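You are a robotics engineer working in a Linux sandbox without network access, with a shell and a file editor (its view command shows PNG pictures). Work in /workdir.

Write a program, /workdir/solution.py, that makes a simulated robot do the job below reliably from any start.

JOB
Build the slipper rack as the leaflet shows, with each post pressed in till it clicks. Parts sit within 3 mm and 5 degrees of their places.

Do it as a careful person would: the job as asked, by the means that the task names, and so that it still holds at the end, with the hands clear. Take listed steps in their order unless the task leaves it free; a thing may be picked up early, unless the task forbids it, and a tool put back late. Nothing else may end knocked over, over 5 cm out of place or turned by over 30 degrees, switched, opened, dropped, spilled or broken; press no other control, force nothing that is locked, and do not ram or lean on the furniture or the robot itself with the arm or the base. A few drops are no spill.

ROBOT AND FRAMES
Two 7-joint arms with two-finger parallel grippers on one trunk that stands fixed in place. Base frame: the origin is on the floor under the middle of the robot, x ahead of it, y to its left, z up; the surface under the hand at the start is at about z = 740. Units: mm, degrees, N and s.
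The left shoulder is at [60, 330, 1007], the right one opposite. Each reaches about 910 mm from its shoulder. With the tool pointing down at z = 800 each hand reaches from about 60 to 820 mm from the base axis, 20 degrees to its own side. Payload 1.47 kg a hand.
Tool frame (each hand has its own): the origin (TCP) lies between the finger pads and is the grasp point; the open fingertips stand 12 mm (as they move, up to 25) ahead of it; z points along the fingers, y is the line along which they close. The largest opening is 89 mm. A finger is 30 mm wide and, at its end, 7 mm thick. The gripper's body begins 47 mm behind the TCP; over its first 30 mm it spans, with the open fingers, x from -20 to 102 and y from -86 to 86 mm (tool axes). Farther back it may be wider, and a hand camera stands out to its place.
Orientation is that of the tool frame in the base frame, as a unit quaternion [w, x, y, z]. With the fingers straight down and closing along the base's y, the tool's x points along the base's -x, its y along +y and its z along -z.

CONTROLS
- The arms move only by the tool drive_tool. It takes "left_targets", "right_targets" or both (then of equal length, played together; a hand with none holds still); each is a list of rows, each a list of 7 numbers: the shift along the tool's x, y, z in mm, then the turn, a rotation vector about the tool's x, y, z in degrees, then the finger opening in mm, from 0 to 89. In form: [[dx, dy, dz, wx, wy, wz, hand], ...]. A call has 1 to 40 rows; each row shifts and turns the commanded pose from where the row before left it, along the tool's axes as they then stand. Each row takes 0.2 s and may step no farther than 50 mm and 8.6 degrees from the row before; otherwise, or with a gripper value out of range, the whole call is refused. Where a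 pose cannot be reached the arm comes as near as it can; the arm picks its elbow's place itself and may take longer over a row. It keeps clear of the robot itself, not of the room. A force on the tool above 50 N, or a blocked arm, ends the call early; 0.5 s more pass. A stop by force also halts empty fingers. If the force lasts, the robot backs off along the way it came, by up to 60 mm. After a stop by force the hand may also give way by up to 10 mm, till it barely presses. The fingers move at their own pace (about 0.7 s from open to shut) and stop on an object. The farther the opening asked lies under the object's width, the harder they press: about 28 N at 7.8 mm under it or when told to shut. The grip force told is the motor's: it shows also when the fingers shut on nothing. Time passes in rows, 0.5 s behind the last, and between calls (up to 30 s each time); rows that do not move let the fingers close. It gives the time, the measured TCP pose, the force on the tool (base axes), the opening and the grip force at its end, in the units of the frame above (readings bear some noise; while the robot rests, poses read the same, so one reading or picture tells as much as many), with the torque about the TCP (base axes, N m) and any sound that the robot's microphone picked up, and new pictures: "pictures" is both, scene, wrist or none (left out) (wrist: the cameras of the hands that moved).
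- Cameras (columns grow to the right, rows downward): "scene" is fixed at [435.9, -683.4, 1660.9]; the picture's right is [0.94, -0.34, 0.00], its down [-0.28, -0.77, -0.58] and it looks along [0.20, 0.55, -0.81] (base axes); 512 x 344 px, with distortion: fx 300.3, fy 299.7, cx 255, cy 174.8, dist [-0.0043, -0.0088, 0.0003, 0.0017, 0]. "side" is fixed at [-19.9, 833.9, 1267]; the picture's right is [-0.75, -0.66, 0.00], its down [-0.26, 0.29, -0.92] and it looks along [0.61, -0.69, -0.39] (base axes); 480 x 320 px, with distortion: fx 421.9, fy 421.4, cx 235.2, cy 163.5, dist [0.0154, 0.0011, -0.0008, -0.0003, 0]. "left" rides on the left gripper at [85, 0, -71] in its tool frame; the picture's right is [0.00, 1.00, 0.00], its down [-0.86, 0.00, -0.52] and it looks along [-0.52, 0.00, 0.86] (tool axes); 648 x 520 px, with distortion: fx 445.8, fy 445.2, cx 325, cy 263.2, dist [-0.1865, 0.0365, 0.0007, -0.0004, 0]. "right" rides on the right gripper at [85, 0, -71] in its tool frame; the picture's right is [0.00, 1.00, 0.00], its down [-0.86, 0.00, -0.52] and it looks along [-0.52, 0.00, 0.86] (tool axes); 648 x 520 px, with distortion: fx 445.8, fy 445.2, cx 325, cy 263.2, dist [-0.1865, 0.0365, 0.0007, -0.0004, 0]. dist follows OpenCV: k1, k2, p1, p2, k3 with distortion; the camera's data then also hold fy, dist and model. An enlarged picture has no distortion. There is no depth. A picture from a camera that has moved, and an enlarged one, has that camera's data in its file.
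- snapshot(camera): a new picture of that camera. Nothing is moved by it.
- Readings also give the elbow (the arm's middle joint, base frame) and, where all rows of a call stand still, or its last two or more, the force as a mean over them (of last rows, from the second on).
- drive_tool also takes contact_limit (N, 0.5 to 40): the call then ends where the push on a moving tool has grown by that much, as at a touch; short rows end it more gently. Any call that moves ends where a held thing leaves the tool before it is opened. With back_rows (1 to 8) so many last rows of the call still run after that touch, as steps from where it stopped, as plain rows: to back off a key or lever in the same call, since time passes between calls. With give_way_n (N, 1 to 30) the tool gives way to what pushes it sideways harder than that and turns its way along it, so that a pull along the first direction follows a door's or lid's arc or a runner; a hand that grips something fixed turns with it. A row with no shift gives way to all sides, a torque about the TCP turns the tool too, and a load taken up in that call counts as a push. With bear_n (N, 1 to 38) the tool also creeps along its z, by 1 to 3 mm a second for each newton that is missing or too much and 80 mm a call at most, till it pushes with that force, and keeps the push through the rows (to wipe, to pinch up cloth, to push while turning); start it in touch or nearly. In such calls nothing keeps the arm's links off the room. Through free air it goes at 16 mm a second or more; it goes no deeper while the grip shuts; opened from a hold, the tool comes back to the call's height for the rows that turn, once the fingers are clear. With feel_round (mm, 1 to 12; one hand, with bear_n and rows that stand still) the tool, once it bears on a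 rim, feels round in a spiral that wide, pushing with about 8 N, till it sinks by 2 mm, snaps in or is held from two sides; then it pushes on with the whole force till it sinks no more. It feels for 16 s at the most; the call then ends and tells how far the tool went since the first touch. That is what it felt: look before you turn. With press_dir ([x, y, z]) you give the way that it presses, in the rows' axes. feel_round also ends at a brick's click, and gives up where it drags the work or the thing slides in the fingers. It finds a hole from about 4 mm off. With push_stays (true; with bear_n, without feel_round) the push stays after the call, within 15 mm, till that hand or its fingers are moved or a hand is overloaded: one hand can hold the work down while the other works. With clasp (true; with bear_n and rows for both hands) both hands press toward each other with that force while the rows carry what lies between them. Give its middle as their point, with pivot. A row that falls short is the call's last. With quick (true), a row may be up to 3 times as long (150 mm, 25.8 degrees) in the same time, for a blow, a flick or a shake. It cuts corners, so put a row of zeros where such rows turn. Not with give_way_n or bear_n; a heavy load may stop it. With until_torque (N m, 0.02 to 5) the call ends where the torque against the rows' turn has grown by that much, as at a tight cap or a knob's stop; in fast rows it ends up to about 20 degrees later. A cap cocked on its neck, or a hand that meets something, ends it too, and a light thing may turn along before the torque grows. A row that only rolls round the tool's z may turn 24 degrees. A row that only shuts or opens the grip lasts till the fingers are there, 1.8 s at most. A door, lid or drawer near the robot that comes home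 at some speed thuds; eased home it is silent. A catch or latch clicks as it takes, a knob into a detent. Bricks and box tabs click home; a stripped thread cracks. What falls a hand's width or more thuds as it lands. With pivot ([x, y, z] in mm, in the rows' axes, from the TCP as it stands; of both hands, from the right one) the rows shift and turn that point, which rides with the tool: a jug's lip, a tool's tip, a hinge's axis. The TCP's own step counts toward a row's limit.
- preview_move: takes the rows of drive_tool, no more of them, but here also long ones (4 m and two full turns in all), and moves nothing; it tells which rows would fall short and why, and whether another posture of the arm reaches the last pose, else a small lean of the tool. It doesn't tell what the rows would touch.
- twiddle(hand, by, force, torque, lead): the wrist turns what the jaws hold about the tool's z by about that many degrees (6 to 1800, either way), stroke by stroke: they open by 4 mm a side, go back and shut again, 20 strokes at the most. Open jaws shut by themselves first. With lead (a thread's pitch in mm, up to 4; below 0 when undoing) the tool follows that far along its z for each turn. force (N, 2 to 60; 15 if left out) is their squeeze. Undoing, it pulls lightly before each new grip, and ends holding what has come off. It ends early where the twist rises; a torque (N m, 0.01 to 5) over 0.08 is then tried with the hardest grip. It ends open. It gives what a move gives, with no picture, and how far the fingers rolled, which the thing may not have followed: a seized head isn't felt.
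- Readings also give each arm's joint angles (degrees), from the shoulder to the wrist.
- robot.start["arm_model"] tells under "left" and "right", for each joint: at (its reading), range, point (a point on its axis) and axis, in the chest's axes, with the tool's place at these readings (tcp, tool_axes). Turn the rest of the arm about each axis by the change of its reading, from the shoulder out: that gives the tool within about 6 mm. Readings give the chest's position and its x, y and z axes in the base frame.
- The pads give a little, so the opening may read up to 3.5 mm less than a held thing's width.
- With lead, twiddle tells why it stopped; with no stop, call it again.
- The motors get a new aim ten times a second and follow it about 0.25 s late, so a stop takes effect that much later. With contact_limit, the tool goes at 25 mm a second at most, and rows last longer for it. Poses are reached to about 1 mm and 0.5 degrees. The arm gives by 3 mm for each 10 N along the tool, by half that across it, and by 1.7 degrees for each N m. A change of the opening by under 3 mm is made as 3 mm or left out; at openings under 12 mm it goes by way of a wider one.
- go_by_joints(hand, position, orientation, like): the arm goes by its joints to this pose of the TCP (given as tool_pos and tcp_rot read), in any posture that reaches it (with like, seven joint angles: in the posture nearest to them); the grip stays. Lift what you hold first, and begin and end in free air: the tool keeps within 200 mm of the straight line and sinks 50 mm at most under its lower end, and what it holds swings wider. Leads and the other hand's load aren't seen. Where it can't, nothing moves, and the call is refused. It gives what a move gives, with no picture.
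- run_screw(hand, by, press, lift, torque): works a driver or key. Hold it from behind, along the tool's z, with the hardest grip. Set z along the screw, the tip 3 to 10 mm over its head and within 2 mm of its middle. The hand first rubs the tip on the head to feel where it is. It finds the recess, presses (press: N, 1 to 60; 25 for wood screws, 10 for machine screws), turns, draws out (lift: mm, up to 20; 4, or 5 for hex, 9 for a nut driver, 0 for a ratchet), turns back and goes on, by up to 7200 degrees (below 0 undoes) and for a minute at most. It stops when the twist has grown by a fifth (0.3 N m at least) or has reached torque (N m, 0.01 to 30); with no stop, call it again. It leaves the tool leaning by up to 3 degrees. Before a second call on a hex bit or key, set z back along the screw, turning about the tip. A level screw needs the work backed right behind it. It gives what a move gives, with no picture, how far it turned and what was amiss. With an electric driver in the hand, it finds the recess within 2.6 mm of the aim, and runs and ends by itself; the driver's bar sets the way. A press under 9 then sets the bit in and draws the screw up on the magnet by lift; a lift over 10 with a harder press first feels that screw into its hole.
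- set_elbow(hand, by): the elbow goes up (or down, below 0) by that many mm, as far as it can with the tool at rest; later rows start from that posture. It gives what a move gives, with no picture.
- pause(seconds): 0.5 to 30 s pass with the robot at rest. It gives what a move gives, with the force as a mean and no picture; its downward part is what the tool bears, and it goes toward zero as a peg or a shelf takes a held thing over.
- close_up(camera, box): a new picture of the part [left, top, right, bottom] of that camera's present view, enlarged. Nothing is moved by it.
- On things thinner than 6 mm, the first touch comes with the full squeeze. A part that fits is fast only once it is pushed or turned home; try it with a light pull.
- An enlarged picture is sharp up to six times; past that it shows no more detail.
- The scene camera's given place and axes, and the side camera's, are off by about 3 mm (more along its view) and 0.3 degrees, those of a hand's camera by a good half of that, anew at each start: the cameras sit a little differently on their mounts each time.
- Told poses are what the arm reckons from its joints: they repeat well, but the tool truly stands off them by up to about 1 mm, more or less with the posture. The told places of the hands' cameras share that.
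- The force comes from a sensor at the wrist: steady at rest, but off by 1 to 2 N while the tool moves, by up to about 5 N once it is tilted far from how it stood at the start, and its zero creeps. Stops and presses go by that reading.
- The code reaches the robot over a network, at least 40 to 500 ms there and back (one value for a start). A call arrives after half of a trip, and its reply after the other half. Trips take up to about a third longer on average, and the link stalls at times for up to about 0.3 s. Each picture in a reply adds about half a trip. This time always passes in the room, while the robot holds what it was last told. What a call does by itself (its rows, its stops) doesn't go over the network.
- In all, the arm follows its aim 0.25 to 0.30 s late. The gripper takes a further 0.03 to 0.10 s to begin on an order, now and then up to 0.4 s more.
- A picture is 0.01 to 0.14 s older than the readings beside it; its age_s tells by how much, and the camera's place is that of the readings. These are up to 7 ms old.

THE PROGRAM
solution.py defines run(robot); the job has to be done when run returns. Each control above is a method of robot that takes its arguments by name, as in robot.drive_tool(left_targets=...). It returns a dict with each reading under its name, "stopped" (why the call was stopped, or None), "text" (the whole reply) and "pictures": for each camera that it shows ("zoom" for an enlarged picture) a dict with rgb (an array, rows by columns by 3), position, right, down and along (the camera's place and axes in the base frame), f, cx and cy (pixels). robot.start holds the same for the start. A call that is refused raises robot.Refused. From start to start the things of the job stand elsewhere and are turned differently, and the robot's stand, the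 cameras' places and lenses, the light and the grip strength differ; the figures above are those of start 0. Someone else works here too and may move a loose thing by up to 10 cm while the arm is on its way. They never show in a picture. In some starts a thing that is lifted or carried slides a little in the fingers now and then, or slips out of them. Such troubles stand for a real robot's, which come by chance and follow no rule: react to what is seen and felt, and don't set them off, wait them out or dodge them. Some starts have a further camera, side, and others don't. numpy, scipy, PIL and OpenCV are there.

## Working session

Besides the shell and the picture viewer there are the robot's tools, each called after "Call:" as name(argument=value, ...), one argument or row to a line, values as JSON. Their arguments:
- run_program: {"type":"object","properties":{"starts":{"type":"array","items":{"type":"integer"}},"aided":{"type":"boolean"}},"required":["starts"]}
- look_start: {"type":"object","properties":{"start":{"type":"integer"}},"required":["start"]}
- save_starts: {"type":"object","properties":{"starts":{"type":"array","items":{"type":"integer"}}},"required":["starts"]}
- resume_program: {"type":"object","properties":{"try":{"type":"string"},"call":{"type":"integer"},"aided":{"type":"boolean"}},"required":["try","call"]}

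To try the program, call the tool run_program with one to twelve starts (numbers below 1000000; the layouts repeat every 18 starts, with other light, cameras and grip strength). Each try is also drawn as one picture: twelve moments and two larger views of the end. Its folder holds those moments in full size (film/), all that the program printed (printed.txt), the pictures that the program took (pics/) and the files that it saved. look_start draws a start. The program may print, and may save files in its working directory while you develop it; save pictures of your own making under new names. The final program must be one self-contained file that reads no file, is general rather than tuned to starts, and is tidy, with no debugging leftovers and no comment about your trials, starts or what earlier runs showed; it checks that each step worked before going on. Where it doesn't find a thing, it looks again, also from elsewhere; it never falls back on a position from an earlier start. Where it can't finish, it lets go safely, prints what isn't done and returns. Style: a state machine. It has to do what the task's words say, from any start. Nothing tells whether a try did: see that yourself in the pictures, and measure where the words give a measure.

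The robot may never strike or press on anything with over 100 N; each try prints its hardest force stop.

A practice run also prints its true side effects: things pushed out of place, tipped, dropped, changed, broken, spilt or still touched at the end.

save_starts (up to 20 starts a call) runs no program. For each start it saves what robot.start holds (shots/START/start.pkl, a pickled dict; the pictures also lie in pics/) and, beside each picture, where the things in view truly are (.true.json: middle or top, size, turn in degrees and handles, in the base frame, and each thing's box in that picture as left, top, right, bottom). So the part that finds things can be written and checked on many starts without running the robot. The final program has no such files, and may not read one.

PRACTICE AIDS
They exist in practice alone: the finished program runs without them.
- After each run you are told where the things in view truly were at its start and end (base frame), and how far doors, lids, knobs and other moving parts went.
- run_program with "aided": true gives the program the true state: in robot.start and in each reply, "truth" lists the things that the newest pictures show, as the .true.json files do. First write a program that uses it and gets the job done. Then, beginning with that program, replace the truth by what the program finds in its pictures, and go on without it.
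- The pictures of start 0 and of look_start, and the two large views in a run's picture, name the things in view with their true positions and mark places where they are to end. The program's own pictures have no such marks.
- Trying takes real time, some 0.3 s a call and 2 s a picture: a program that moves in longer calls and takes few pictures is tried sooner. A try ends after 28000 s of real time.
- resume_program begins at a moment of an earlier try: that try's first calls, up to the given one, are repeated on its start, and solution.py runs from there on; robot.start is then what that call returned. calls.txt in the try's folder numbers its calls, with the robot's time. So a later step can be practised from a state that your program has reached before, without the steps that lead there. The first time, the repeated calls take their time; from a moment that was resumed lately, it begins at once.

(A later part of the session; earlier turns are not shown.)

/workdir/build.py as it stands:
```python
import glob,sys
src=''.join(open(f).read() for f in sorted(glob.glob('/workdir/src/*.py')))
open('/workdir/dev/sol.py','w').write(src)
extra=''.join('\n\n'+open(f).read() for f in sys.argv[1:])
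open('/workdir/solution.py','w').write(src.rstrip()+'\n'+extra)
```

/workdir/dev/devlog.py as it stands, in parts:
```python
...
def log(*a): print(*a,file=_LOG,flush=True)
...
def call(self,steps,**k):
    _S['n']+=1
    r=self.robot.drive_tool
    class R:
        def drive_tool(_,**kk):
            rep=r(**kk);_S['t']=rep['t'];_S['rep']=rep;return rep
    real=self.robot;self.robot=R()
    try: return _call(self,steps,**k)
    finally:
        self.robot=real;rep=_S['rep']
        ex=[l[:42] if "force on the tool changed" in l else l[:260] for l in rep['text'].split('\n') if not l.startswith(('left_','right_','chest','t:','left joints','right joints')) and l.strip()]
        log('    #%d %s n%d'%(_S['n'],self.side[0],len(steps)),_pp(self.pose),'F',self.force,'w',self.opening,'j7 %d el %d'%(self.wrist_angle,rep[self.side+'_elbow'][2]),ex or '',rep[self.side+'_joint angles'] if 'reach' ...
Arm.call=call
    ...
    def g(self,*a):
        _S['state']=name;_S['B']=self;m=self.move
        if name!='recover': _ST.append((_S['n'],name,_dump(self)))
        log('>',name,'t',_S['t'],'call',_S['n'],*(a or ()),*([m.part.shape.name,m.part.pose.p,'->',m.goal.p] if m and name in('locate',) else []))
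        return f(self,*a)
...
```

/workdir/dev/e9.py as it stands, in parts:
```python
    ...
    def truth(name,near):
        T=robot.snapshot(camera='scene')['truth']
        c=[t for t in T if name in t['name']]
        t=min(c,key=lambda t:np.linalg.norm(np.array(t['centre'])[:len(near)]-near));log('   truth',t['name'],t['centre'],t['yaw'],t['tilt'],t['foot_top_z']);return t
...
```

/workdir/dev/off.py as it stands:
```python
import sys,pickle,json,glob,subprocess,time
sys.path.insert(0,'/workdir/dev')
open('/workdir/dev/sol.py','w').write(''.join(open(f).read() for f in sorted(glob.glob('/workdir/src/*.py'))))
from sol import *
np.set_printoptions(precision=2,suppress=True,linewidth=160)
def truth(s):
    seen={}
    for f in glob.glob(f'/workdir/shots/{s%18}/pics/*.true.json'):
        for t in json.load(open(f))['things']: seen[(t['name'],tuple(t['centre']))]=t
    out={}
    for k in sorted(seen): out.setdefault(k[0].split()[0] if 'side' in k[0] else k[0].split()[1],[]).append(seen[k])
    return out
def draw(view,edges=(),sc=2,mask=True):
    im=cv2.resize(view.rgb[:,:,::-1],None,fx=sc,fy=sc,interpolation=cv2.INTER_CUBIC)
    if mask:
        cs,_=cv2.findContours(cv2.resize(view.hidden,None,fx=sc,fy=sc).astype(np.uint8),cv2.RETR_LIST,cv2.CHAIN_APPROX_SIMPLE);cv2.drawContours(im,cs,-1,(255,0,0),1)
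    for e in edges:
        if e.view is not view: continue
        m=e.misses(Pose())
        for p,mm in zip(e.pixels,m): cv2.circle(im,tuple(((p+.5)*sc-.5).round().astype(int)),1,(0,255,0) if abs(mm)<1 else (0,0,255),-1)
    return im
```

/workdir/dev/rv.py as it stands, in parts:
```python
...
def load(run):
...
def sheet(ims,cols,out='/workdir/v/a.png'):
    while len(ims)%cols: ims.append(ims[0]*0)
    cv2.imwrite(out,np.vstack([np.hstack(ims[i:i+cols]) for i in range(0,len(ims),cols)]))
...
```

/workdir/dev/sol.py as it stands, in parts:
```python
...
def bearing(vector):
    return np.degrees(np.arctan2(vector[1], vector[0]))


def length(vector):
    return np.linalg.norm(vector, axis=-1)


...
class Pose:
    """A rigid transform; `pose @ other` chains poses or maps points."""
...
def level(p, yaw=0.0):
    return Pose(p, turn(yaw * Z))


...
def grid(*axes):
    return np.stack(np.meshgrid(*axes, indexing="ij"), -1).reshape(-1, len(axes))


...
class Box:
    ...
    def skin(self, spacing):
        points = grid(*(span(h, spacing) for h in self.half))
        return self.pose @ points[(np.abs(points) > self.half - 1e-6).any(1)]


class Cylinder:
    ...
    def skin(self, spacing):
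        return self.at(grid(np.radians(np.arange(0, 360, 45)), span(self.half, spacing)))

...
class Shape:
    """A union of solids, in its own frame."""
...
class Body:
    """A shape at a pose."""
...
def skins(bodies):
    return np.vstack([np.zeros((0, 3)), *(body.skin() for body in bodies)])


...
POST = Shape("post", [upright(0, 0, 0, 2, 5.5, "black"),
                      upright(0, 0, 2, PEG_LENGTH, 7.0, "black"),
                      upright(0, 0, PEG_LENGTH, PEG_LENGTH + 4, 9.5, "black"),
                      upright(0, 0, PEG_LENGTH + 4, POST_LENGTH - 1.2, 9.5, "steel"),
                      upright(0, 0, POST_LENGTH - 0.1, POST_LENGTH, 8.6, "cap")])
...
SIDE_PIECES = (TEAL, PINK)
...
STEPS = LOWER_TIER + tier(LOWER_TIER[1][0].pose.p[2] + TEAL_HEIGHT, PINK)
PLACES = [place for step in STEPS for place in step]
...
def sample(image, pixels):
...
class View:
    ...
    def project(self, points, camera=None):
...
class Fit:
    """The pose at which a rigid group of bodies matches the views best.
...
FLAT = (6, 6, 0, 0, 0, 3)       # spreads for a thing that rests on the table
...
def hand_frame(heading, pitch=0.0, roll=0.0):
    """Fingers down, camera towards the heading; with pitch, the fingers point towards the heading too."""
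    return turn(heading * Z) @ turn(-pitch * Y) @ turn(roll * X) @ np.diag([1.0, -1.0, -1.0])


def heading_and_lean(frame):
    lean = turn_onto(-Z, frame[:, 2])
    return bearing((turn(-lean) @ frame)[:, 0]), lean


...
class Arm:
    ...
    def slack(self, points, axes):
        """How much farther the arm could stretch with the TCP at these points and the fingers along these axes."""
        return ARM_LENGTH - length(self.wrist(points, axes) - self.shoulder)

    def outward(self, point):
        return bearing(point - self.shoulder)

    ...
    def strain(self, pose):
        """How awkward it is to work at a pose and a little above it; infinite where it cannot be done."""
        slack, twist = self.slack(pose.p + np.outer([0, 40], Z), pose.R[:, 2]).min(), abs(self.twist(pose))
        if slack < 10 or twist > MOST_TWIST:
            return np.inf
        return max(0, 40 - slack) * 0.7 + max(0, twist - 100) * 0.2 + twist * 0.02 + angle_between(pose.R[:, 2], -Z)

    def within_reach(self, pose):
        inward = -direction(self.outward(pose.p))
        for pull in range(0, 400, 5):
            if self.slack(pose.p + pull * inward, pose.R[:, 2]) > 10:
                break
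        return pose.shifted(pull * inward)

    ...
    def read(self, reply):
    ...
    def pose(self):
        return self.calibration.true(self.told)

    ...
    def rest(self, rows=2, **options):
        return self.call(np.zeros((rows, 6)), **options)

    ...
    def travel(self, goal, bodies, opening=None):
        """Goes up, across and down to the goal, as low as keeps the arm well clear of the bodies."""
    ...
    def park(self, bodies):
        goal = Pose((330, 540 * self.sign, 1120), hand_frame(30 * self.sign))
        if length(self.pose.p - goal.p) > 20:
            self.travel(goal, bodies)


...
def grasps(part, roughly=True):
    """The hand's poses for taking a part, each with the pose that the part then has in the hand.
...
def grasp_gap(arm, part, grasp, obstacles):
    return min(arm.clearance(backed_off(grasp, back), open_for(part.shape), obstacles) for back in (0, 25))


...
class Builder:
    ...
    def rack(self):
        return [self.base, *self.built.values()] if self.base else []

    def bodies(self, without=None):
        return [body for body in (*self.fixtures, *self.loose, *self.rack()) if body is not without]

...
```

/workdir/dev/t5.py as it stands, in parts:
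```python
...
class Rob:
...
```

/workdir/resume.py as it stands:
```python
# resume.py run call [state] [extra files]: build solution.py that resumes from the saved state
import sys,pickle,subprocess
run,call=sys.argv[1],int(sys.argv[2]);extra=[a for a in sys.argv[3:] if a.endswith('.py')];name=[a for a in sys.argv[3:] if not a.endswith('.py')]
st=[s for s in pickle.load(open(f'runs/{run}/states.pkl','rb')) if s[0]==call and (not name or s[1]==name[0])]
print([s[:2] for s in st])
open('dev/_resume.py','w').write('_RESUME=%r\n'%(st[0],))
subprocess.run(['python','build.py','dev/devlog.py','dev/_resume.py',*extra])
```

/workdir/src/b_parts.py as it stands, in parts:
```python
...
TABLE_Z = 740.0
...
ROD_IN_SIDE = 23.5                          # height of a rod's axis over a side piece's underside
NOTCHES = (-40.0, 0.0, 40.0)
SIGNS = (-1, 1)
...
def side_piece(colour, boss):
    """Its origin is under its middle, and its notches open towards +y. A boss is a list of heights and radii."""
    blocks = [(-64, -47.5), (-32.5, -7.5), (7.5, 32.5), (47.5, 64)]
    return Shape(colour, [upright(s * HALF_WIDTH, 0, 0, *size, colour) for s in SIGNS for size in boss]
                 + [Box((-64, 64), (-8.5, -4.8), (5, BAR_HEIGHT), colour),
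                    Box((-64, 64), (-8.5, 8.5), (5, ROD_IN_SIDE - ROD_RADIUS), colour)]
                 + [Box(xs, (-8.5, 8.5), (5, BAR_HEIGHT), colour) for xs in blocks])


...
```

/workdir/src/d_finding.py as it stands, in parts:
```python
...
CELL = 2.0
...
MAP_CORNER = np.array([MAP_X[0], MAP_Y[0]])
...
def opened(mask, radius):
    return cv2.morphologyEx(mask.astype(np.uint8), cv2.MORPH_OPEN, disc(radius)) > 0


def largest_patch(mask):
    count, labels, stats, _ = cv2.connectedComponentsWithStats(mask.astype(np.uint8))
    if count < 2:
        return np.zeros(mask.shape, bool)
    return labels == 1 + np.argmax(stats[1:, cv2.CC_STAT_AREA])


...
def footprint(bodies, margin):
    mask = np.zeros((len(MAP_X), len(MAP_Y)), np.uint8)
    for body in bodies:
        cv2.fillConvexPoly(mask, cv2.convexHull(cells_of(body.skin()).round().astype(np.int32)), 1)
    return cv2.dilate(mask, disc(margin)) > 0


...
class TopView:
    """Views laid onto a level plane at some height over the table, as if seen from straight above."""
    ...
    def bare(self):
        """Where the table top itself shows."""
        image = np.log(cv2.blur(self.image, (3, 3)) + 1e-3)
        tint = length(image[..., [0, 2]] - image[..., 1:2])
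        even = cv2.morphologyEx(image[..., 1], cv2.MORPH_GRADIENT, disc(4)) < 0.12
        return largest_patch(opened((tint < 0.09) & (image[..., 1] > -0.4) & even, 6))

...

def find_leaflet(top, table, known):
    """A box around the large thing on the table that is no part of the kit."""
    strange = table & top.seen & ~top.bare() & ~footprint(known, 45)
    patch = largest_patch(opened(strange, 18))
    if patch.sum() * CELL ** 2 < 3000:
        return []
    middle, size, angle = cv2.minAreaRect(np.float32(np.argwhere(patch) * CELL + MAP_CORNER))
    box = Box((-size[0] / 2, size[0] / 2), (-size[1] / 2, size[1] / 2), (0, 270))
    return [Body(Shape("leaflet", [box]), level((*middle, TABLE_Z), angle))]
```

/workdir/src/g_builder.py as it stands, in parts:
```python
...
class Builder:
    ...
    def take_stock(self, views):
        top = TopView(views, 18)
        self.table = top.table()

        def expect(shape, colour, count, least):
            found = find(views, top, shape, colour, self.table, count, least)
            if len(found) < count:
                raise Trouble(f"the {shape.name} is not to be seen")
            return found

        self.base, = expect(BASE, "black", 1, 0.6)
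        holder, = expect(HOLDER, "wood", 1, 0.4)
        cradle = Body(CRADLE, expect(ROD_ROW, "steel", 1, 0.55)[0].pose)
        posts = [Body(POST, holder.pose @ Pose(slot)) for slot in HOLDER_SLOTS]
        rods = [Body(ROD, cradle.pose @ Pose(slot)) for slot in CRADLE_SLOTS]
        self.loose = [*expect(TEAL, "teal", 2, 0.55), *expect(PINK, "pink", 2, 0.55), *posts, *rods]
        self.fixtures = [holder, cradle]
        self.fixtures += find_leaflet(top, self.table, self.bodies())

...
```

View /workdir/start0/pics/000_scene.png

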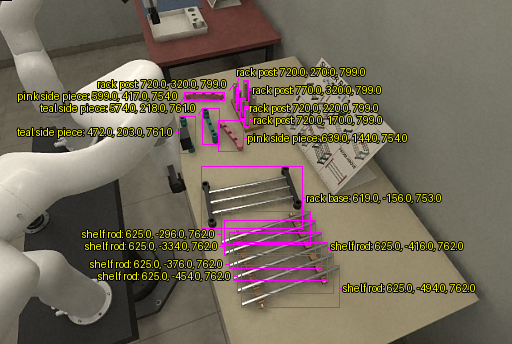

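```bash
cd /workdir && head -c 900 runs/016_start27/calls.txt; echo; tail -25 runs/016_start27/log.txt | cut -c1-260; python - <<'E'
import pickle
s=pickle.load(open('shots/0/start.pkl','rb'))
import pprint
print(s['arm_model']['left'])
E
```

```text
1 6.2 s drive_tool
2 13.7 s drive_tool
3 15.0 s drive_tool
4 18.6 s drive_tool
5 19.9 s drive_tool
6 24.8 s drive_tool
7 29.4 s drive_tool
8 30.7 s drive_tool
9 34.8 s drive_tool
10 36.1 s drive_tool
11 37.4 s drive_tool
12 41.0 s drive_tool
13 42.3 s drive_tool
14 43.6 s drive_tool
15 54.8 s drive_tool
16 56.1 s drive_tool
17 57.4 s drive_tool
18 59.6 s drive_tool
19 63.1 s drive_tool
20 64.6 s drive_tool
21 66.7 s drive_tool
22 72.6 s drive_tool
23 75.9 s drive_tool
24 78.7 s drive_tool
25 80.0 s drive_tool
26 81.7 s drive_tool
27 89.5 s drive_tool
28 90.9 s drive_tool
29 92.9 s drive_tool
30 96.4 s drive_tool
31 97.8 s drive_tool
32 99.9 s drive_tool
33 105.9 s drive_tool
34 107.2 s drive_tool
35 110.5 s drive_tool
36 112.9 s drive_tool
37 114.2 s drive_tool
38 115.9 s drive_tool
39 121.8 s drive_tool
40 123.1 s drive_tool
41 124.4 s drive_tool
42 127.0 s drive_tool
43 130.5 s drive_t
    #86 l n2 [ 763.9  420.4 1095.9] h-0.1 l30.8 F [0.  0.  0.1] w 88.9 j7 8 el 1230 
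    #87 l n2 [ 763.9  420.4 1096. ] h-0.1 l30.8 F [ 0.2 -0.1  0. ] w 88.9 j7 8 el 1229 
   fit v[20] base black [-1.7 -1.3  0.   0.   0.   0.1  0.1] share 1.00 n 258 [525.3  18.3 740. ] h90.1 l0.0
   fit v[20] holder wood [ 0.7  1.   0.   0.   0.   0.3 -0.4] share 0.82 n 169 [745.  244.7 740. ] h90.3 l0.0
   fit v[18] rods steel [ 2.9  0.5  0.   0.   0.   0.  -0.1] share 0.81 n 540 [ 624.9 -393.5  740. ] h0.0 l0.0
   fit v[21] teal teal [-2.5 -1.2  0.   0.   0.  -0.2 -0.1] share 0.88 n 206 [662.6 411.  740. ] h176.8 l0.0
   fit v[21] teal teal [ 2.3 -2.3  0.   0.   0.  -0.5 -0.1] share 0.82 n 199 [481.5 456.8 740. ] h107.5 l0.0
   fit v[21] pink pink [-2.2 -0.2  0.   0.   0.   0.5 -0.2] share 0.99 n 226 [702.  499.1 740. ] h150.5 l0.0
   fit v[20] pink pink [-0.1 -0.3  0.   0.   0.   1.1 -0.6] share 0.95 n 195 [644.3 241.9 740. ] h94.1 l0.0
> arrange t 250.9 call 87
> choose t 250.9 call 87
> locate t 250.9 call 87 post [719.6 319.6 743. ] -> [-150.  -75.    9.]
    #88 l n15 [710.6 325.4 896.1] h-29.9 l10.1 F [ 0.  -0.3  0. ] w 32.5 j7 -8 el 1186 
    #89 l n2 [710.7 325.3 896.2] h-29.9 l10.3 F [-0.1 -0.3  0.1] w 32.5 j7 -8 el 1186 
   fit v[23] holder wood+cap [ 0.3 -0.8  0.   0.   0.  -0.  -0.7] share 0.74 n 395 [720.4 319.9 743. ] h90.3 l0.0
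> grasp t 261.3 call 89
    #90 l n4 [710.8 325.5 891.9] h-29.8 l10.1 F [0. 0. 0.] w 32.5 j7 -9 el 1184 
    #91 l n13 [719.5 320.7 841.8] h-30.2 l10.2 F [ 0.   0.  -0.1] w 32.5 j7 -8 el 1161 
    #92 l n1 [719.5 320.6 842. ] h-30.2 l10.2 F [-0.1 -0.2  0.1] w 18.7 j7 -8 el 1161 
    #93 l n6 [719.8 320.4 882.2] h-30.2 l10.1 F [ 0.1 -0.2 -0.3] w 18.7 j7 -9 el 1177 
> align t 270.5 call 93
    #94 l n25 [601.  -63.8 992. ] h-46.3 l9.7 F [ 0.  -0.1 -0.1] w 18.7 j7 16 el 1136 ['left hand out of reach, approached as far as the arm can: row 18 (row ']
    #95 l n11 [601.8 -66.1 987.3] h-46.2 l10.3 F [ 0.1  0.1 -0.3] w 18.7 j7 16 el 1140 ['left hand out of reach, approached as far as the arm can: row 1 (row 1']
    #96 l n10 [601.2 -68.8 982.8] h-46.3 l10.3 F [ 0.2 -0.2 -0.1] w 18.7 j7 16 el 1138 ['left hand out of reach, approached as far as the arm can: row 1 (row 1']
> recover t 277.7 call 96 the left hand cannot get to its goal
{'at': [-12.45, 7.87, -25.02, 96.21, 3.53, 76.6, 141.99], 'range': [[-175.0, 175.0], [-116.0, 118.0], [-175.0, 175.0], [-3.0, 181.0], [-175.0, 175.0], [-95.0, 178.0], [-175.0, 175.0]], 'point': [[60.0, 330.0, 0.0], [60.0, 330.0, 0.0], [99.2, 338.7, 290.2], [140.4, 370.5, 283.7], [419.8, 583.3, 280.0], [419.8, 583.3, 280.0], [479.8, 630.1, 183.1]], 'axis': [[0.0, 0.0, -1.0], [-0.2156, 0.9765, 0.0], [-0.1337, -0.0295, -0.9906], [-0.6044, 0.7945, 0.0579], [-0.7662, -0.5997, 0.2306], [-0.6167, 0.7872, -0.002], [-0.0022, 0.0009, 1.0]], 'slides': [False, False, False, False, False, False, False], 'tcp': [480.1, 629.9, 33.3], 'tool_axes': [[-1.0, -0.0011, -0.0022], [-0.0011, 1.0, -0.0009], [0.0022, -0.0009, -1.0]]}
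```

```bash
cd /workdir && cat > dev/st.py <<'E'
from off import *
import io,zlib,sol
def names():
    d={k:v for k,v in vars(sol).items() if isinstance(v,Shape)}
    d.update({'P%d'%i:p for i,p in enumerate(PLACES)});d['robot']=None;return d
def states(run): return pickle.load(open(f'/workdir/runs/{run}/states.pkl','rb'))
def builder(data):
    d=names()
    class U(pickle.Unpickler):
        def persistent_load(_,k): return d[k] if k in d else getattr(sol,k[1:])
    return U(io.BytesIO(zlib.decompress(data))).load()
E
cat > dev/t14.py <<'E'
from st import *
S=states('016_start24');print(S[-1][:2]);b=builder(S[-1][2])
print(b.site.p,b.site.yaw,b.base.pose.p,b.base.pose.yaw,len(b.built))
arm=b.left
for place in STEPS[3]:
    seat=b.base.pose@place.pose;print(place in b.built,seat.p,[round(arm.slack(seat.p+100*Z,hand_frame(arm.outward(seat.p),p)[:,2])) for p in(0,10,20,30)])
for part in b.loose:
    if part.shape is POST:
        print(part.pose.p,[(round(heading_and_lean(g.R)[0]),round(length(heading_and_lean(g.R)[1])),round(arm.strain(g)),round(grasp_gap(arm,part,g,skins(b.bodies())),1)) for g,h in grasps(part) if arm.strain(g)<99 and grasp_gap(arm,part,g,skins(b.bodies()))>1.5][:80])
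E
python dev/t14.py; grep -v '#' runs/016_start24/log.txt | grep -E "locate|align|base" | tail -22 | cut -c1-170
```

```text
(315, 'choose')
[516.  18. 740.] 72.0 [516.07  17.44 740.  ] 71.84776947360521 12
True [ 540.6  -148.47  866.  ] [12, 57, 100, 141]
True [ 398.07 -101.73  866.  ] [133, 178, 222, 264]
True [634.06 136.6  866.  ] [80, 125, 169, 210]
False [491.53 183.34 866.  ] [216, 261, 306, 349]
[719.9  270.51 743.  ] []
   fit v[32] base black+teal+pink+cap [-0.1  0.   0.   0.   0.  -0.2 -0.6] share 0.86 n 171 [ 469.9 -125.2  841. ] h71.8 l0.0
> locate t 415.3 call 173 teal [457.1 381.7 740. ] -> [150.  -0. 101.]
> align t 430.6 call 179
   fit v[34] base black+teal+pink+cap [ 0.4  1.1  0.   0.   0.   0.1 -0.6] share 0.85 n 180 [562.5 160.6 841. ] h71.9 l0.0
> locate t 459.1 call 193 rod [ 573.8 -242.1  762. ] -> [  0.  -40.  124.5]
> align t 480.6 call 200
   fit v[36] base black+teal+pink+cap [-0.2  1.1  0.   0.   0.   0.3  0. ] share 0.88 n 470 [552.8   5.8 864.5] h72.1 l0.0
> locate t 511.5 call 215 rod [ 573.8 -282.1  762. ] -> [  0.    0.  124.5]
> align t 526.3 call 221
   fit v[38] base black+teal+pink+cap [-0.1  0.3  0.   0.   0.   0.   0.1] share 0.84 n 440 [514.3  18.  864.5] h72.2 l0.0
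> locate t 553.9 call 234 rod [ 573.8 -322.1  762. ] -> [ -0.   40.  124.5]
> align t 569.0 call 240
   fit v[40] base black+teal+pink+cap [-0.3 -0.3  0.   0.   0.  -0.2  0.1] share 0.72 n 342 [476.4  29.9 864.5] h72.0 l0.0
> locate t 596.4 call 253 post [669.9 320.3 743. ] -> [-150.  -75.  126.]
> align t 620.1 call 261
   fit v[42] base black+teal+pink+cap [ 0.6 -1.3  0.   0.   0.  -0.1 -0.1] share 0.77 n 195 [ 540.8 -148.2  866. ] h71.9 l0.0
> locate t 648.3 call 274 post [719.4 320.6 743. ] -> [-150.   75.  126.]
> align t 666.1 call 281
   fit v[44] base black+teal+pink+cap [ 0.   0.6  0.   0.   0.  -0.  -0.3] share 0.78 n 409 [ 397.7 -101.3  866. ] h71.9 l0.0
> locate t 696.4 call 295 post [719.3 370.4 743. ] -> [150. -75. 126.]
> align t 714.5 call 302
   fit v[46] base black+teal+pink+cap [-0.4 -0.6  0.   0.   0.  -0.  -0.8] share 0.65 n 151 [634.1 136.6 866. ] h71.8 l0.0
```

```bash
cd /workdir && cat >> dev/t14.py <<'E'
for x in b.bodies():
    if x.shape.name in('leaflet','pink','holder'): print(x.shape.name,x.pose.p,x.pose.yaw,x.shape.solids[0].__dict__.get('half'))
part=[p for p in b.loose if p.shape is POST][0]
for g,h in list(grasps(part))[::6]:
    print(round(heading_and_lean(g.R)[0]),round(arm.strain(g),1),sorted((round(grasp_gap(arm,part,g,x.skin()),1),x.shape.name) for x in b.bodies())[:2])
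E
python dev/t14.py | tail -17; python dev/rv.py 3 0.75 016_start24:18,19,20,21,22,17
```

```text
[719.9  270.51 743.  ] []
holder [694.85 295.46 740.  ] 90.11634160911275 [100.  42.  11.]
leaflet [931.32 114.49 740.  ] 5.572198390960694 [139.92 225.88 135.  ]
pink [710.28 509.86 740.  ] 105.45445916944392 12.0
pink [575.29 355.64 740.  ] 64.38675682991943 12.0
0 0.1 [(np.float64(-3.7), 'leaflet'), (np.float64(6.5), 'post')]
30 0.7 [(np.float64(-6.1), 'leaflet'), (np.float64(6.8), 'post')]
60 1.3 [(np.float64(-5.7), 'leaflet'), (np.float64(6.8), 'post')]
90 1.9 [(np.float64(-12.6), 'leaflet'), (np.float64(6.5), 'post')]
120 7.5 [(np.float64(-7.9), 'leaflet'), (np.float64(6.8), 'post')]
150 inf [(np.float64(-3.9), 'leaflet'), (np.float64(6.8), 'post')]
180 inf [(np.float64(-6.5), 'leaflet'), (np.float64(6.5), 'post')]
-150 11.9 [(np.float64(-4.6), 'leaflet'), (np.float64(6.8), 'post')]
-120 5.3 [(np.float64(-5.7), 'leaflet'), (np.float64(6.8), 'post')]
-90 1.7 [(np.float64(-12.6), 'leaflet'), (np.float64(6.5), 'post')]
-60 1.1 [(np.float64(-7.9), 'leaflet'), (np.float64(6.8), 'post')]
-30 0.5 [(np.float64(-5.1), 'leaflet'), (np.float64(6.8), 'post')]
```

View /workdir/v/a.png

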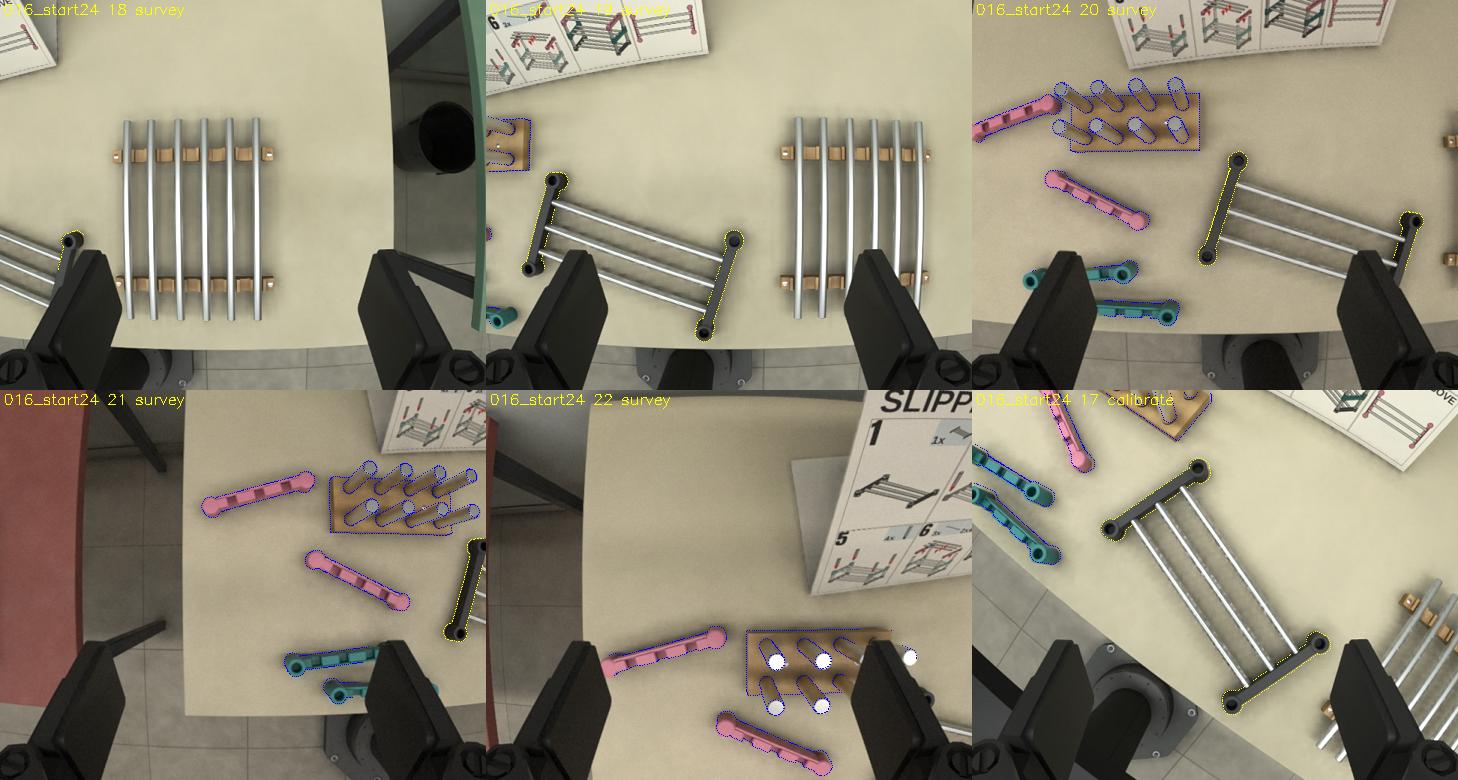

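```bash
cd /workdir && cat > dev/t15.py <<'E'
from rv import *
# rectified picture of base and teal to measure pitch
V=load('016_start19')
ims=[]
def rect(v,pose,xs,ys,z,res=0.25):
    g=grid(np.arange(*ys,res),np.arange(*xs,res),[z])[:,[1,0,2]]
    px=v.project(pose@g);im=sample(v.rgb,px).reshape(len(np.arange(*ys,res)),-1,3)[:,:,::-1].copy()
    for x in (-49,-42,-35,-7,0,7,35,42,49): cv2.line(im,(int((x-xs[0])/res),0),(int((x-xs[0])/res),14),(0,0,255) if x%42==0 else (255,0,0),1)
    return im
for v in V:
    if v.state=='locate' and v.part.shape in SIDE_PIECES:
        f=Fit([v],[v.part],[v.part.shape.name],v.part.pose,FLAT,reach=22)
        ims.append(rect(v,f.pose,(-100,100),(-22,22),28))
for v in V:
    if v.state=='calibrate':
        b=v.rack[0];f=Fit([v],[b],['black'],b.pose,FLAT,reach=22)
        ims.append(rect(v,f.pose@level((110,0,0),90),(-100,100),(-22,22),15))
print(len(ims));sheet(ims[:4]+ims[-2:]+ims[-7:-5],2)
E
python dev/t15.py
```

```text
15
```

View /workdir/v/a.png

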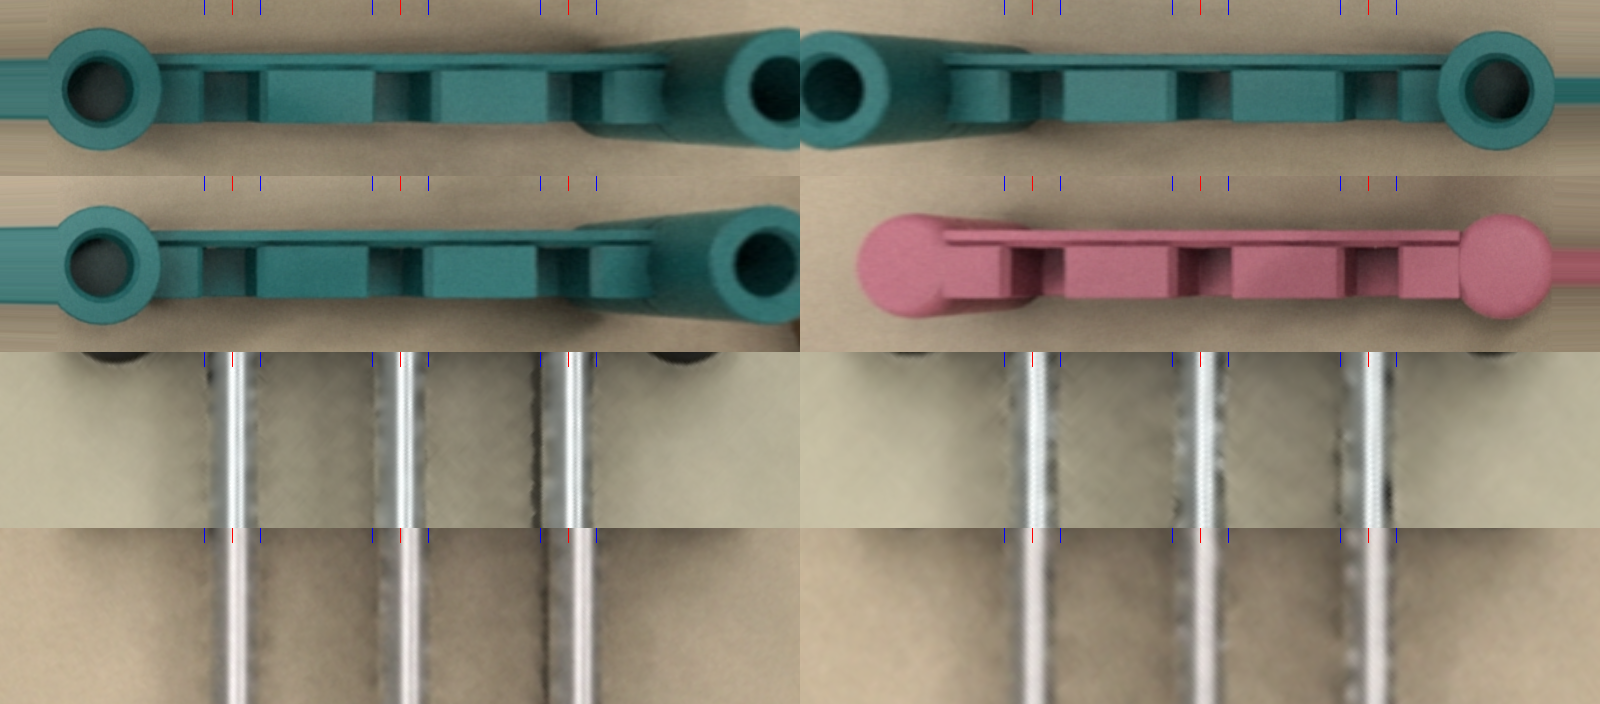

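```bash
cd /workdir && python - <<'E'
import re
def sub(f,a,b):
    s=open(f).read();assert s.count(a)==1,(f,a,s.count(a));open(f,'w').write(s.replace(a,b))
sub('src/b_parts.py','NOTCHES = (-40.0, 0.0, 40.0)','NOTCHES = (-42.0, 0.0, 42.0)')
sub('src/b_parts.py','[(-64, -47.5), (-32.5, -7.5), (7.5, 32.5), (47.5, 64)]','[(-64, -49.2), (-34.8, -7.2), (7.2, 34.8), (49.2, 64)]')
s=open('src/d_finding.py').read()
i=s.index('def find_leaflet')
s=s[:i]+'''def find_leaflet(views, table, known):
    """Steps around the leaflet, the large thing on the table that is no part of the kit and leans away."""
    strange = table & ~footprint(known, 20)
    tops = [TopView([view], 0) for view in views]
    strange &= np.any([top.seen for top in tops], axis=0) & ~np.any([top.bare() for top in tops], axis=0)
    patch = np.argwhere(largest_patch(opened(strange, 30))) * CELL + MAP_CORNER
    if len(patch) * CELL ** 2 < 8000:
        return []
    foot, steps = patch[:, 0].min(), []
    for step in range(4):
        ys = patch[patch[:, 0] < foot + 30 * step + 60, 1]
        steps.append(Box((foot + 30 * step, foot + 200), (ys.min(), ys.max()), (68 * step, 68 * (step + 1))))
    return [Body(Shape("leaflet", steps), Pose(TABLE_Z * Z))]


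'''
open('src/d_finding.py','w').write(s)
sub('src/g_builder.py','find_leaflet(top, self.table','find_leaflet(views, self.table')
E
cat > dev/t16.py <<'E'
from rv import *
from t5 import Rob
for s in (18,19,20,21,22,23,24,26,27):
    V=[v for v in load(f'016_start{s}') if v.state=='survey']
    T=truth(s);x0=T['rod'][0]['centre'][0];dy=round((min(r['centre'][1] for r in T['rod'])+394)/50)*50
    for vs in (V[:5],V[5:10]):
        if not vs: continue
        b=Builder(Rob());t=time.time();b.take_stock(vs);L=b.fixtures[2:]
        print(s,'%.1fs'%(time.time()-t),[(round(x.pose.p[0]-x.half[0]-x0),round(x.pose.p[1]-x.half[1]-dy),round(x.pose.p[1]+x.half[1]-dy)) for l in L for x in l.shape.solids])
E
python dev/t16.py
```

```text
18 6.6s [(243, -100, 278), (273, -100, 278), (303, -100, 278), (333, -100, 280)]
19 7.1s [(229, -280, 160), (259, -280, 160), (289, -280, 162), (319, -280, 164)]
19 6.5s [(233, -278, 160), (263, -278, 160), (293, -278, 162), (323, -278, 164)]
20 6.2s [(239, -278, 164), (269, -278, 164), (299, -278, 164), (329, -278, 164)]
20 7.0s [(235, -278, 162), (265, -278, 162), (295, -278, 162), (325, -278, 162)]
21 6.3s [(207, -122, 300), (237, -124, 322), (267, -124, 322), (297, -124, 322)]
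21 5.8s [(207, -124, 300), (237, -126, 318), (267, -126, 318), (297, -126, 318)]
22 7.4s [(231, -266, 176), (261, -266, 176), (291, -266, 176), (321, -266, 176)]
22 6.7s [(229, -268, 172), (259, -268, 172), (289, -268, 172), (319, -268, 172)]
23 6.6s [(175, -270, -20), (205, -280, 72), (235, -288, 158), (265, -288, 166)]
23 6.2s [(175, -270, -14), (205, -276, 78), (235, -284, 160), (265, -284, 168)]
24 5.8s [(209, -60, 374), (239, -64, 378), (269, -64, 380), (299, -64, 384)]
24 6.7s [(207, -62, 374), (237, -66, 376), (267, -66, 380), (297, -66, 384)]
26 5.9s [(241, -220, 220), (271, -220, 220), (301, -220, 224), (331, -220, 226)]
26 5.9s [(239, -220, 216), (269, -222, 218), (299, -222, 220), (329, -222, 224)]
27 6.0s [(197, -244, 198), (227, -244, 198), (257, -244, 198), (287, -244, 198)]
27 5.9s [(197, -244, 196), (227, -244, 196), (257, -244, 196), (287, -244, 196)]
```

```bash
cd /workdir && grep -n "NOTCHES =" src/b_parts.py && grep -n "find_leaflet" src/*.py
grep -A22 "> press" runs/016_start19/log.txt | grep -E "#|press" | head -24 | cut -c1-200; for s in 19 20 21 22 23; do grep -c "out of reach" runs/016_start$s/log.txt; done
```

```text
15:NOTCHES = (-42.0, 0.0, 42.0)
src/d_finding.py:149:def find_leaflet(views, table, known):
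src/g_builder.py:89:        self.fixtures += find_leaflet(views, self.table, self.bodies())
> press t 227.9 call 87
    #88 l n4 [ 551.7 -101.2  908.1] h-40.9 l0.2 F [0.1 0.3 0. ] w 0.0 j7 -4 el 1194 
    #89 l n2 [ 553.  -101.5  897.5] h-41.4 l0.2 F [0.  0.4 0.1] w 0.0 j7 -5 el 1192 
    #90 l n12 [ 552.7 -102.2  886.2] h-41.4 l0.4 F [0.  0.4 0.5] w 0.0 j7 -5 el 1188 ['stopped in row 12 (left hand): the force on the tool changed by as muc']
    #91 l n5 [ 556.2 -104.7  885.8] h-41.5 l0.8 F [-1.4  0.9 24.2] w 0.0 j7 -5 el 1186 
    #92 l n5 [ 552.7 -102.5  884.6] h-41.5 l0.1 F [-3.3  1.7 34.7] w 0.0 j7 -5 el 1188 ['heard: snap']
    #93 l n6 [ 550.2 -100.5  885.1] h-41.3 l1.5 F [ 1.8 -0.9  3.6] w 0.0 j7 -5 el 1186 
    #94 l n3 [548.7 -99.5 907.6] h-41.3 l1.5 F [-0.1  0.3  0. ] w 0.0 j7 -4 el 1191 
    #95 l n21 [719.5 420.7 896.9] h45.0 l0.4 F [0.1 0.3 0.1] w 32.0 j7 25 el 1167 
    #96 l n2 [719.6 420.8 897. ] h45.0 l0.4 F [0.1 0.4 0. ] w 32.0 j7 25 el 1167 
    #97 l n4 [719.8 420.3 892.5] h45.0 l0.2 F [ 0.2  0.4 -0.1] w 32.0 j7 25 el 1168 
    #98 l n13 [720.1 420.  842.4] h45.0 l0.3 F [0.1 0.4 0.6] w 32.0 j7 24 el 1157 
    #99 l n1 [720.  420.3 842.1] h45.0 l0.2 F [0.  0.  0.7] w 18.7 j7 24 el 1156 
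    #100 l n6 [719.5 420.  881.4] h45.0 l0.3 F [ 0.   0.3 -0.4] w 18.7 j7 25 el 1166 
    #101 l n30 [ 375.4 -122.9  878.3] h-54.1 l0.2 F [ 0.1  0.6 -0.2] w 18.7 j7 -1 el 1262 
    #102 l n2 [ 374.9 -123.7  881.4] h-54.6 l0.2 F [ 0.1  0.4 -0.3] w 18.7 j7 -1 el 1263 
    #103 l n2 [ 374.9 -123.7  881.4] h-54.6 l0.2 F [-0.1  0.5 -0.2] w 18.7 j7 -1 el 1263 
> press t 271.8 call 108
    #109 l n4 [ 402.4 -102.4  907.8] h-51.7 l0.1 F [ 0.1  0.2 -0.1] w 0.0 j7 -1 el 1267 
    #110 l n2 [ 402.1 -101.6  898.3] h-51.7 l0.1 F [0.  0.4 0.1] w 0.0 j7 -2 el 1266 
    #111 l n13 [ 403.6 -103.2  886.1] h-51.6 l0.1 F [-0.2  0.2  0.6] w 0.0 j7 -2 el 1262 ['stopped in row 13 (left hand): the force on the tool changed by as muc']
    #112 l n5 [ 403.6 -102.5  885.1] h-51.3 l0.3 F [-4.3  4.4 23.7] w 0.0 j7 -2 el 1262 ['heard: snap']
    #113 l n6 [400.9 -99.9 885.1] h-51.3 l0.8 F [0.9 0.3 2.7] w 0.0 j7 -1 el 1264 
    #114 l n3 [400.4 -99.5 909.3] h-51.3 l0.9 F [ 0.2  0.2 -0.1] w 0.0 j7 -1 el 1268 
0
3
0
0
0
```

```bash
cd /workdir && python - <<'E'
def sub(f,a,b):
    s=open(f).read();assert s.count(a)==1,(f,a,s.count(a));open(f,'w').write(s.replace(a,b))
sub('dev/devlog.py',"""'j7 %d el %d'%(self.wrist_angle,rep[self.side+'_elbow'][2]),ex or '',rep[self.side+'_joint angles'] if 'reach' in rep['text'] else '')""",
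"""'J',*[round(x) for x in rep[self.side+'_joint angles']],'el %d'%rep[self.side+'_elbow'][2],ex or '')""")
E
cat > dev/x1.py <<'E'
def experiment(b):
    robot=b.left.robot
    for arm in (b.left,b.right):
        arm.rest()
        arm.park(b.bodies())
        for goal,j2 in ((Pose((480,540*arm.sign,1060),hand_frame(25*arm.sign)),25),):
            arm.travel(goal,b.bodies())
            q=Rotation.from_matrix(goal.R).as_quat()
            try:
                r=robot.go_by_joints(hand=arm.side,position=list(goal.p),orientation=[q[3],*q[:3]],like=[-arm.sign*arm.outward(goal.p),j2,0,90,0,70,0])
                log(r['t'],r['text'][-900:]);arm.read(r)
            except robot.Refused as e: log('refused',e)
            arm.rest()
        for p in ((600,0,1000),(400,100,900),(700,300,900),(330,540,1120),(580,170,1160),(600,-60,900)):
            p=np.array(p)*(1,arm.sign,1)
            arm.travel(arm.within_reach(Pose(p+(0,0,60),hand_frame(arm.outward(p)))),b.bodies())
        arm.park(b.bodies())
E
python resume.py 016_start27 87 arrange dev/x1.py
```

```text
[(87, 'arrange')]
```

Call:
resume_program(
  try="016_start27",
  call=87,
)

```text
start 27: the program ran to its end; ended at 354 s after 34 calls; force stops 0; side effects: none; picture: runs/018_start27/film.png
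truly, at the start (base frame, mm): rack base middle [657.0, -76.0, 753.0], turned -72.0 degrees; teal side piece middle [520.0, 193.0, 761.0], turned -122.0 degrees; teal side piece middle [661.0, 412.0, 761.0], turned 87.0 degrees; shelf rod middle [625.0, -296.0, 762.0], turned 90.0 degrees; shelf rod middle [625.0, -334.0, 762.0], turned 90.0 degrees; shelf rod middle [625.0, -376.0, 762.0], turned 90.0 degrees; pink side piece middle [463.0, 20.0, 754.0], turned 163.0 degrees; pink side piece middle [644.0, 243.0, 754.0], turned 4.0 degrees; shelf rod middle [625.0, -416.0, 762.0], turned 90.0 degrees; shelf rod middle [625.0, -454.0, 762.0], turned 90.0 degrees; shelf rod middle [625.0, -494.0, 762.0], turned 90.0 degrees; rack post middle [720.0, 320.0, 799.0], turned -90.0 degrees; rack post middle [720.0, 270.0, 799.0], turned -90.0 degrees; rack post middle [720.0, 220.0, 799.0], turned -90.0 degrees; rack post middle [720.0, 170.0, 799.0], turned -90.0 degrees; rack post middle [770.0, 320.0, 799.0], turned -90.0 degrees
truly, at the end (base frame, mm): rack base middle [524.0, 20.0, 753.0], turned -90.0 degrees; teal side piece middle [481.0, 459.0, 761.0], turned 17.0 degrees; teal side piece middle [661.0, 412.0, 761.0], turned 87.0 degrees; shelf rod middle [625.0, -296.0, 762.0], turned 90.0 degrees; shelf rod middle [625.0, -334.0, 762.0], turned 90.0 degrees; shelf rod middle [625.0, -376.0, 762.0], turned 90.0 degrees; pink side piece middle [700.0, 499.0, 754.0], turned -120.0 degrees; pink side piece middle [644.0, 243.0, 754.0], turned 4.0 degrees; shelf rod middle [625.0, -416.0, 762.0], turned 90.0 degrees; shelf rod middle [625.0, -454.0, 762.0], turned 90.0 degrees; shelf rod middle [625.0, -494.0, 762.0], turned 90.0 degrees; rack post middle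 [720.0, 320.0, 799.0], turned -90.0 degrees; rack post middle [720.0, 270.0, 799.0], turned -90.0 degrees; rack post middle [720.0, 220.0, 799.0], turned -90.0 degrees; rack post middle [720.0, 170.0, 799.0], turned -90.0 degrees; rack post middle [770.0, 320.0, 799.0], turned -90.0 degrees
```

```bash
cd /workdir && cut -c1-220 runs/018_start27/log.txt
```

```text
    #88 l n2 [ 763.7  420.4 1095.9] h-0.1 l30.8 F [0.  0.  0.2] w 88.9 J 134 -35 -124 74 -33 55 8 el 1230 
    #89 l n18 [ 329.8  538.8 1119.1] h30.3 l0.1 F [ 0.  -0.4  0. ] w 88.9 J 92 34 -145 116 18 93 -27 el 1274 
    #90 l n2 [ 330.4  540.  1119.8] h30.3 l0.1 F [-0.1 -0.2  0. ] w 88.9 J 91 33 -145 115 18 93 -27 el 1275 
    #91 l n9 [ 479.9  539.8 1060.4] h25.0 l0.4 F [ 0.1 -0.4  0.2] w 88.9 J 87 5 -116 104 4 78 -5 el 1301 
264.3 t: 264.3
left_tool_pos: [479.7, 539.7, 1060.0]
left_tcp_rot: [0.002, 0.976, 0.217, 0.0]
left_contact_force: [0.1, -0.3, 0.1]
left_torque: [0.04, 0.03, 0.0]
left_gripper_width: 88.9
left_grasp_force: 0.0
left_joint angles: [-21.2, -2.1, -5.3, 104.0, 0.0, 78.0, -1.4]
left_elbow: [97.0, 349.9, 1302.1]
right_tool_pos: [330.0, -540.3, 1119.9]
right_tcp_rot: [0.001, 0.965, -0.26, 0.002]
right_contact_force: [0.3, -0.1, -0.5]
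right_torque: [0.0, 0.04, 0.01]
right_gripper_width: 88.9
right_grasp_force: 0.1
right_joint angles: [-10.5, -27.6, -19.9, 116.1, -9.1, 89.8, 1.9]
right_elbow: [-34.0, -331.1, 1290.1]
chest position: [0.1, -0.2, 1006.9]
chest axes: [[1.0, 0.0, 0.0], [0.0, 1.0, 0.0], [0.0, 0.0, 1.0]]
    #92 l n2 [ 479.8  539.8 1059.9] h25.1 l0.3 F [ 0.  -0.2  0.2] w 88.9 J -21 -2 -5 104 0 78 -1 el 1302 
    #93 l n21 [ 599.3    0.4 1058.1] h-31.5 l0.2 F [ 0.1 -0.4  0. ] w 88.9 J 18 39 27 49 -17 95 7 el 1203 
    #94 l n2 [ 600.    -0.5 1059.8] h-31.5 l0.2 F [ 0.  -0.2  0.2] w 88.9 J 19 40 26 48 -17 95 7 el 1202 
    #95 l n13 [399.3 100.3 960.8] h-34.2 l0.4 F [ 0.2 -0.2 -0.1] w 88.9 J 4 -12 28 129 7 62 -6 el 1302 
    #96 l n15 [699.8 300.1 961. ] h-2.6 l0.2 F [ 0.2 -0.2  0.3] w 88.9 J -5 36 12 68 -8 77 4 el 1211 
    #97 l n22 [ 328.4  538.8 1179. ] h38.1 l0.2 F [ 0.3 -0.2  0.3] w 88.9 J -29 -23 -6 104 -2 99 3 el 1298 
    #98 l n2 [ 330.7  539.9 1180.1] h38.1 l0.3 F [-0.2 -0.1  0. ] w 88.9 J -29 -22 -6 103 -3 99 3 el 1298 
    #99 l n18 [ 550.1  178.  1220.9] h-17.4 l0.2 F [ 0.3 -0.2  0.1] w 88.9 J 4 22 23 46 -9 114 4 el 1262 
    #100 l n2 [ 550.6  179.4 1219.8] h-17.2 l0.2 F [ 0.2 -0.3  0.2] w 88.9 J 3 22 23 47 -9 113 4 el 1262 
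    #101 l n18 [602.  -61.6 961.9] h-35.4 l0.2 F [ 0.  -0.3  0.4] w 88.9 J 22 47 27 53 -20 84 9 el 1173 
    #102 l n2 [599.4 -60.1 960.4] h-35.9 l0.2 F [ 0.1 -0.2  0.1] w 88.9 J 22 46 28 55 -20 83 8 el 1178 
    #103 l n27 [ 333.3  541.7 1120. ] h29.5 l0.4 F [ 0.1 -0.3  0.1] w 88.9 J -25 -25 -9 115 -4 90 -4 el 1295 
    #104 l n2 [ 330.1  539.4 1120. ] h30.1 l0.1 F [ 0.  -0.2  0.2] w 88.9 J -25 -26 -9 116 -4 89 -3 el 1293 
    #105 r n2 [ 330.2 -540.1 1119.7] h-30.2 l0.3 F [ 0.4 -0.1 -0.7] w 88.9 J -10 -28 -20 116 -9 90 2 el 1290 
    #106 r n9 [ 479.9 -540.  1059.9] h-25.2 l0.4 F [ 0.7 -0.5 -0.1] w 88.9 J -6 -2 -20 104 0 78 -1 el 1300 
311.4 t: 311.4
left_tool_pos: [329.8, 539.6, 1120.2]
left_tcp_rot: [-0.002, 0.966, 0.26, 0.0]
left_contact_force: [0.0, -0.5, 0.1]
left_torque: [0.07, 0.0, 0.0]
left_gripper_width: 88.9
left_grasp_force: 0.1
left_joint angles: [-25.3, -25.9, -9.1, 116.2, -4.2, 89.2, -3.3]
left_elbow: [-17.0, 303.0, 1293.0]
right_tool_pos: [480.0, -539.8, 1060.3]
right_tcp_rot: [0.0, 0.976, -0.217, -0.002]
right_contact_force: [0.4, -0.3, -0.5]
right_torque: [0.03, 0.06, 0.01]
right_gripper_width: 88.9
right_grasp_force: 0.1
right_joint angles: [-6.3, -1.9, -19.8, 103.6, -0.7, 78.4, -0.8]
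right_elbow: [97.1, -351.9, 1300.8]
chest position: [0.1, -0.2, 1006.9]
chest axes: [[1.0, 0.0, 0.0], [0.0, 1.0, 0.0], [0.0, 0.0, 1.0]]
    #107 r n2 [ 479.9 -539.9 1060.2] h-25.2 l0.2 F [ 0.4 -0.3 -0.5] w 88.9 J -6 -2 -20 104 -1 78 -1 el 1300 
    #108 r n21 [ 598.     0.2 1060. ] h31.6 l0.3 F [ 0.5 -0.3 -0.6] w 88.9 J 27 37 9 50 -6 93 2 el 1211 
    #109 r n2 [ 599.4    0.4 1059.9] h31.6 l0.3 F [ 0.4 -0.3 -0.4] w 88.9 J 27 37 9 50 -6 93 2 el 1208 
    #110 r n13 [ 399.9 -100.2  960.8] h34.0 l0.3 F [ 0.4 -0.2 -0.4] w 88.9 J 22 -11 11 129 2 62 -2 el 1304 
    #111 r n15 [ 700.3 -300.   959.8] h2.7 l0.3 F [ 0.5 -0.3 -0.4] w 88.9 J 5 36 -3 68 2 76 -1 el 1214 
    #112 r n22 [ 330.1 -538.7 1180.9] h-37.7 l0.3 F [ 0.5 -0.2 -0.3] w 88.9 J -9 -24 -20 103 -8 99 9 el 1294 
    #113 r n2 [ 329.8 -539.7 1179.8] h-38.2 l0.6 F [ 0.5 -0.1 -0.3] w 88.9 J -9 -24 -20 103 -8 100 9 el 1295 
    #114 r n2 [ 330.3 -540.1 1179.9] h-37.7 l0.3 F [ 0.5  0.1 -0.3] w 88.9 J -9 -24 -20 103 -8 99 9 el 1295 
    #115 r n18 [ 552.3 -180.  1221.7] h16.8 l0.2 F [ 0.3 -0.4 -0.1] w 88.9 J 14 22 5 44 -2 114 1 el 1260 
    #116 r n2 [ 551.2 -179.  1219.4] h17.2 l0.4 F [ 0.5 -0.5 -0.5] w 88.9 J 14 20 5 48 -1 112 1 el 1263 
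    #117 r n18 [600.2  59.3 959.7] h35.9 l0.3 F [ 0.6 -0.7 -0.3] w 88.9 J 30 44 11 55 -8 82 3 el 1181 
    #118 r n27 [ 328.6 -539.5 1120.3] h-30.0 l0.3 F [ 0.2 -0.3 -0.2] w 88.9 J -6 -28 -23 116 -11 91 4 el 1288 
    #119 r n2 [ 331.1 -539.8 1119.3] h-30.0 l0.3 F [ 0.3 -0.2 -0.4] w 88.9 J -6 -28 -23 116 -11 90 4 el 1288 
```

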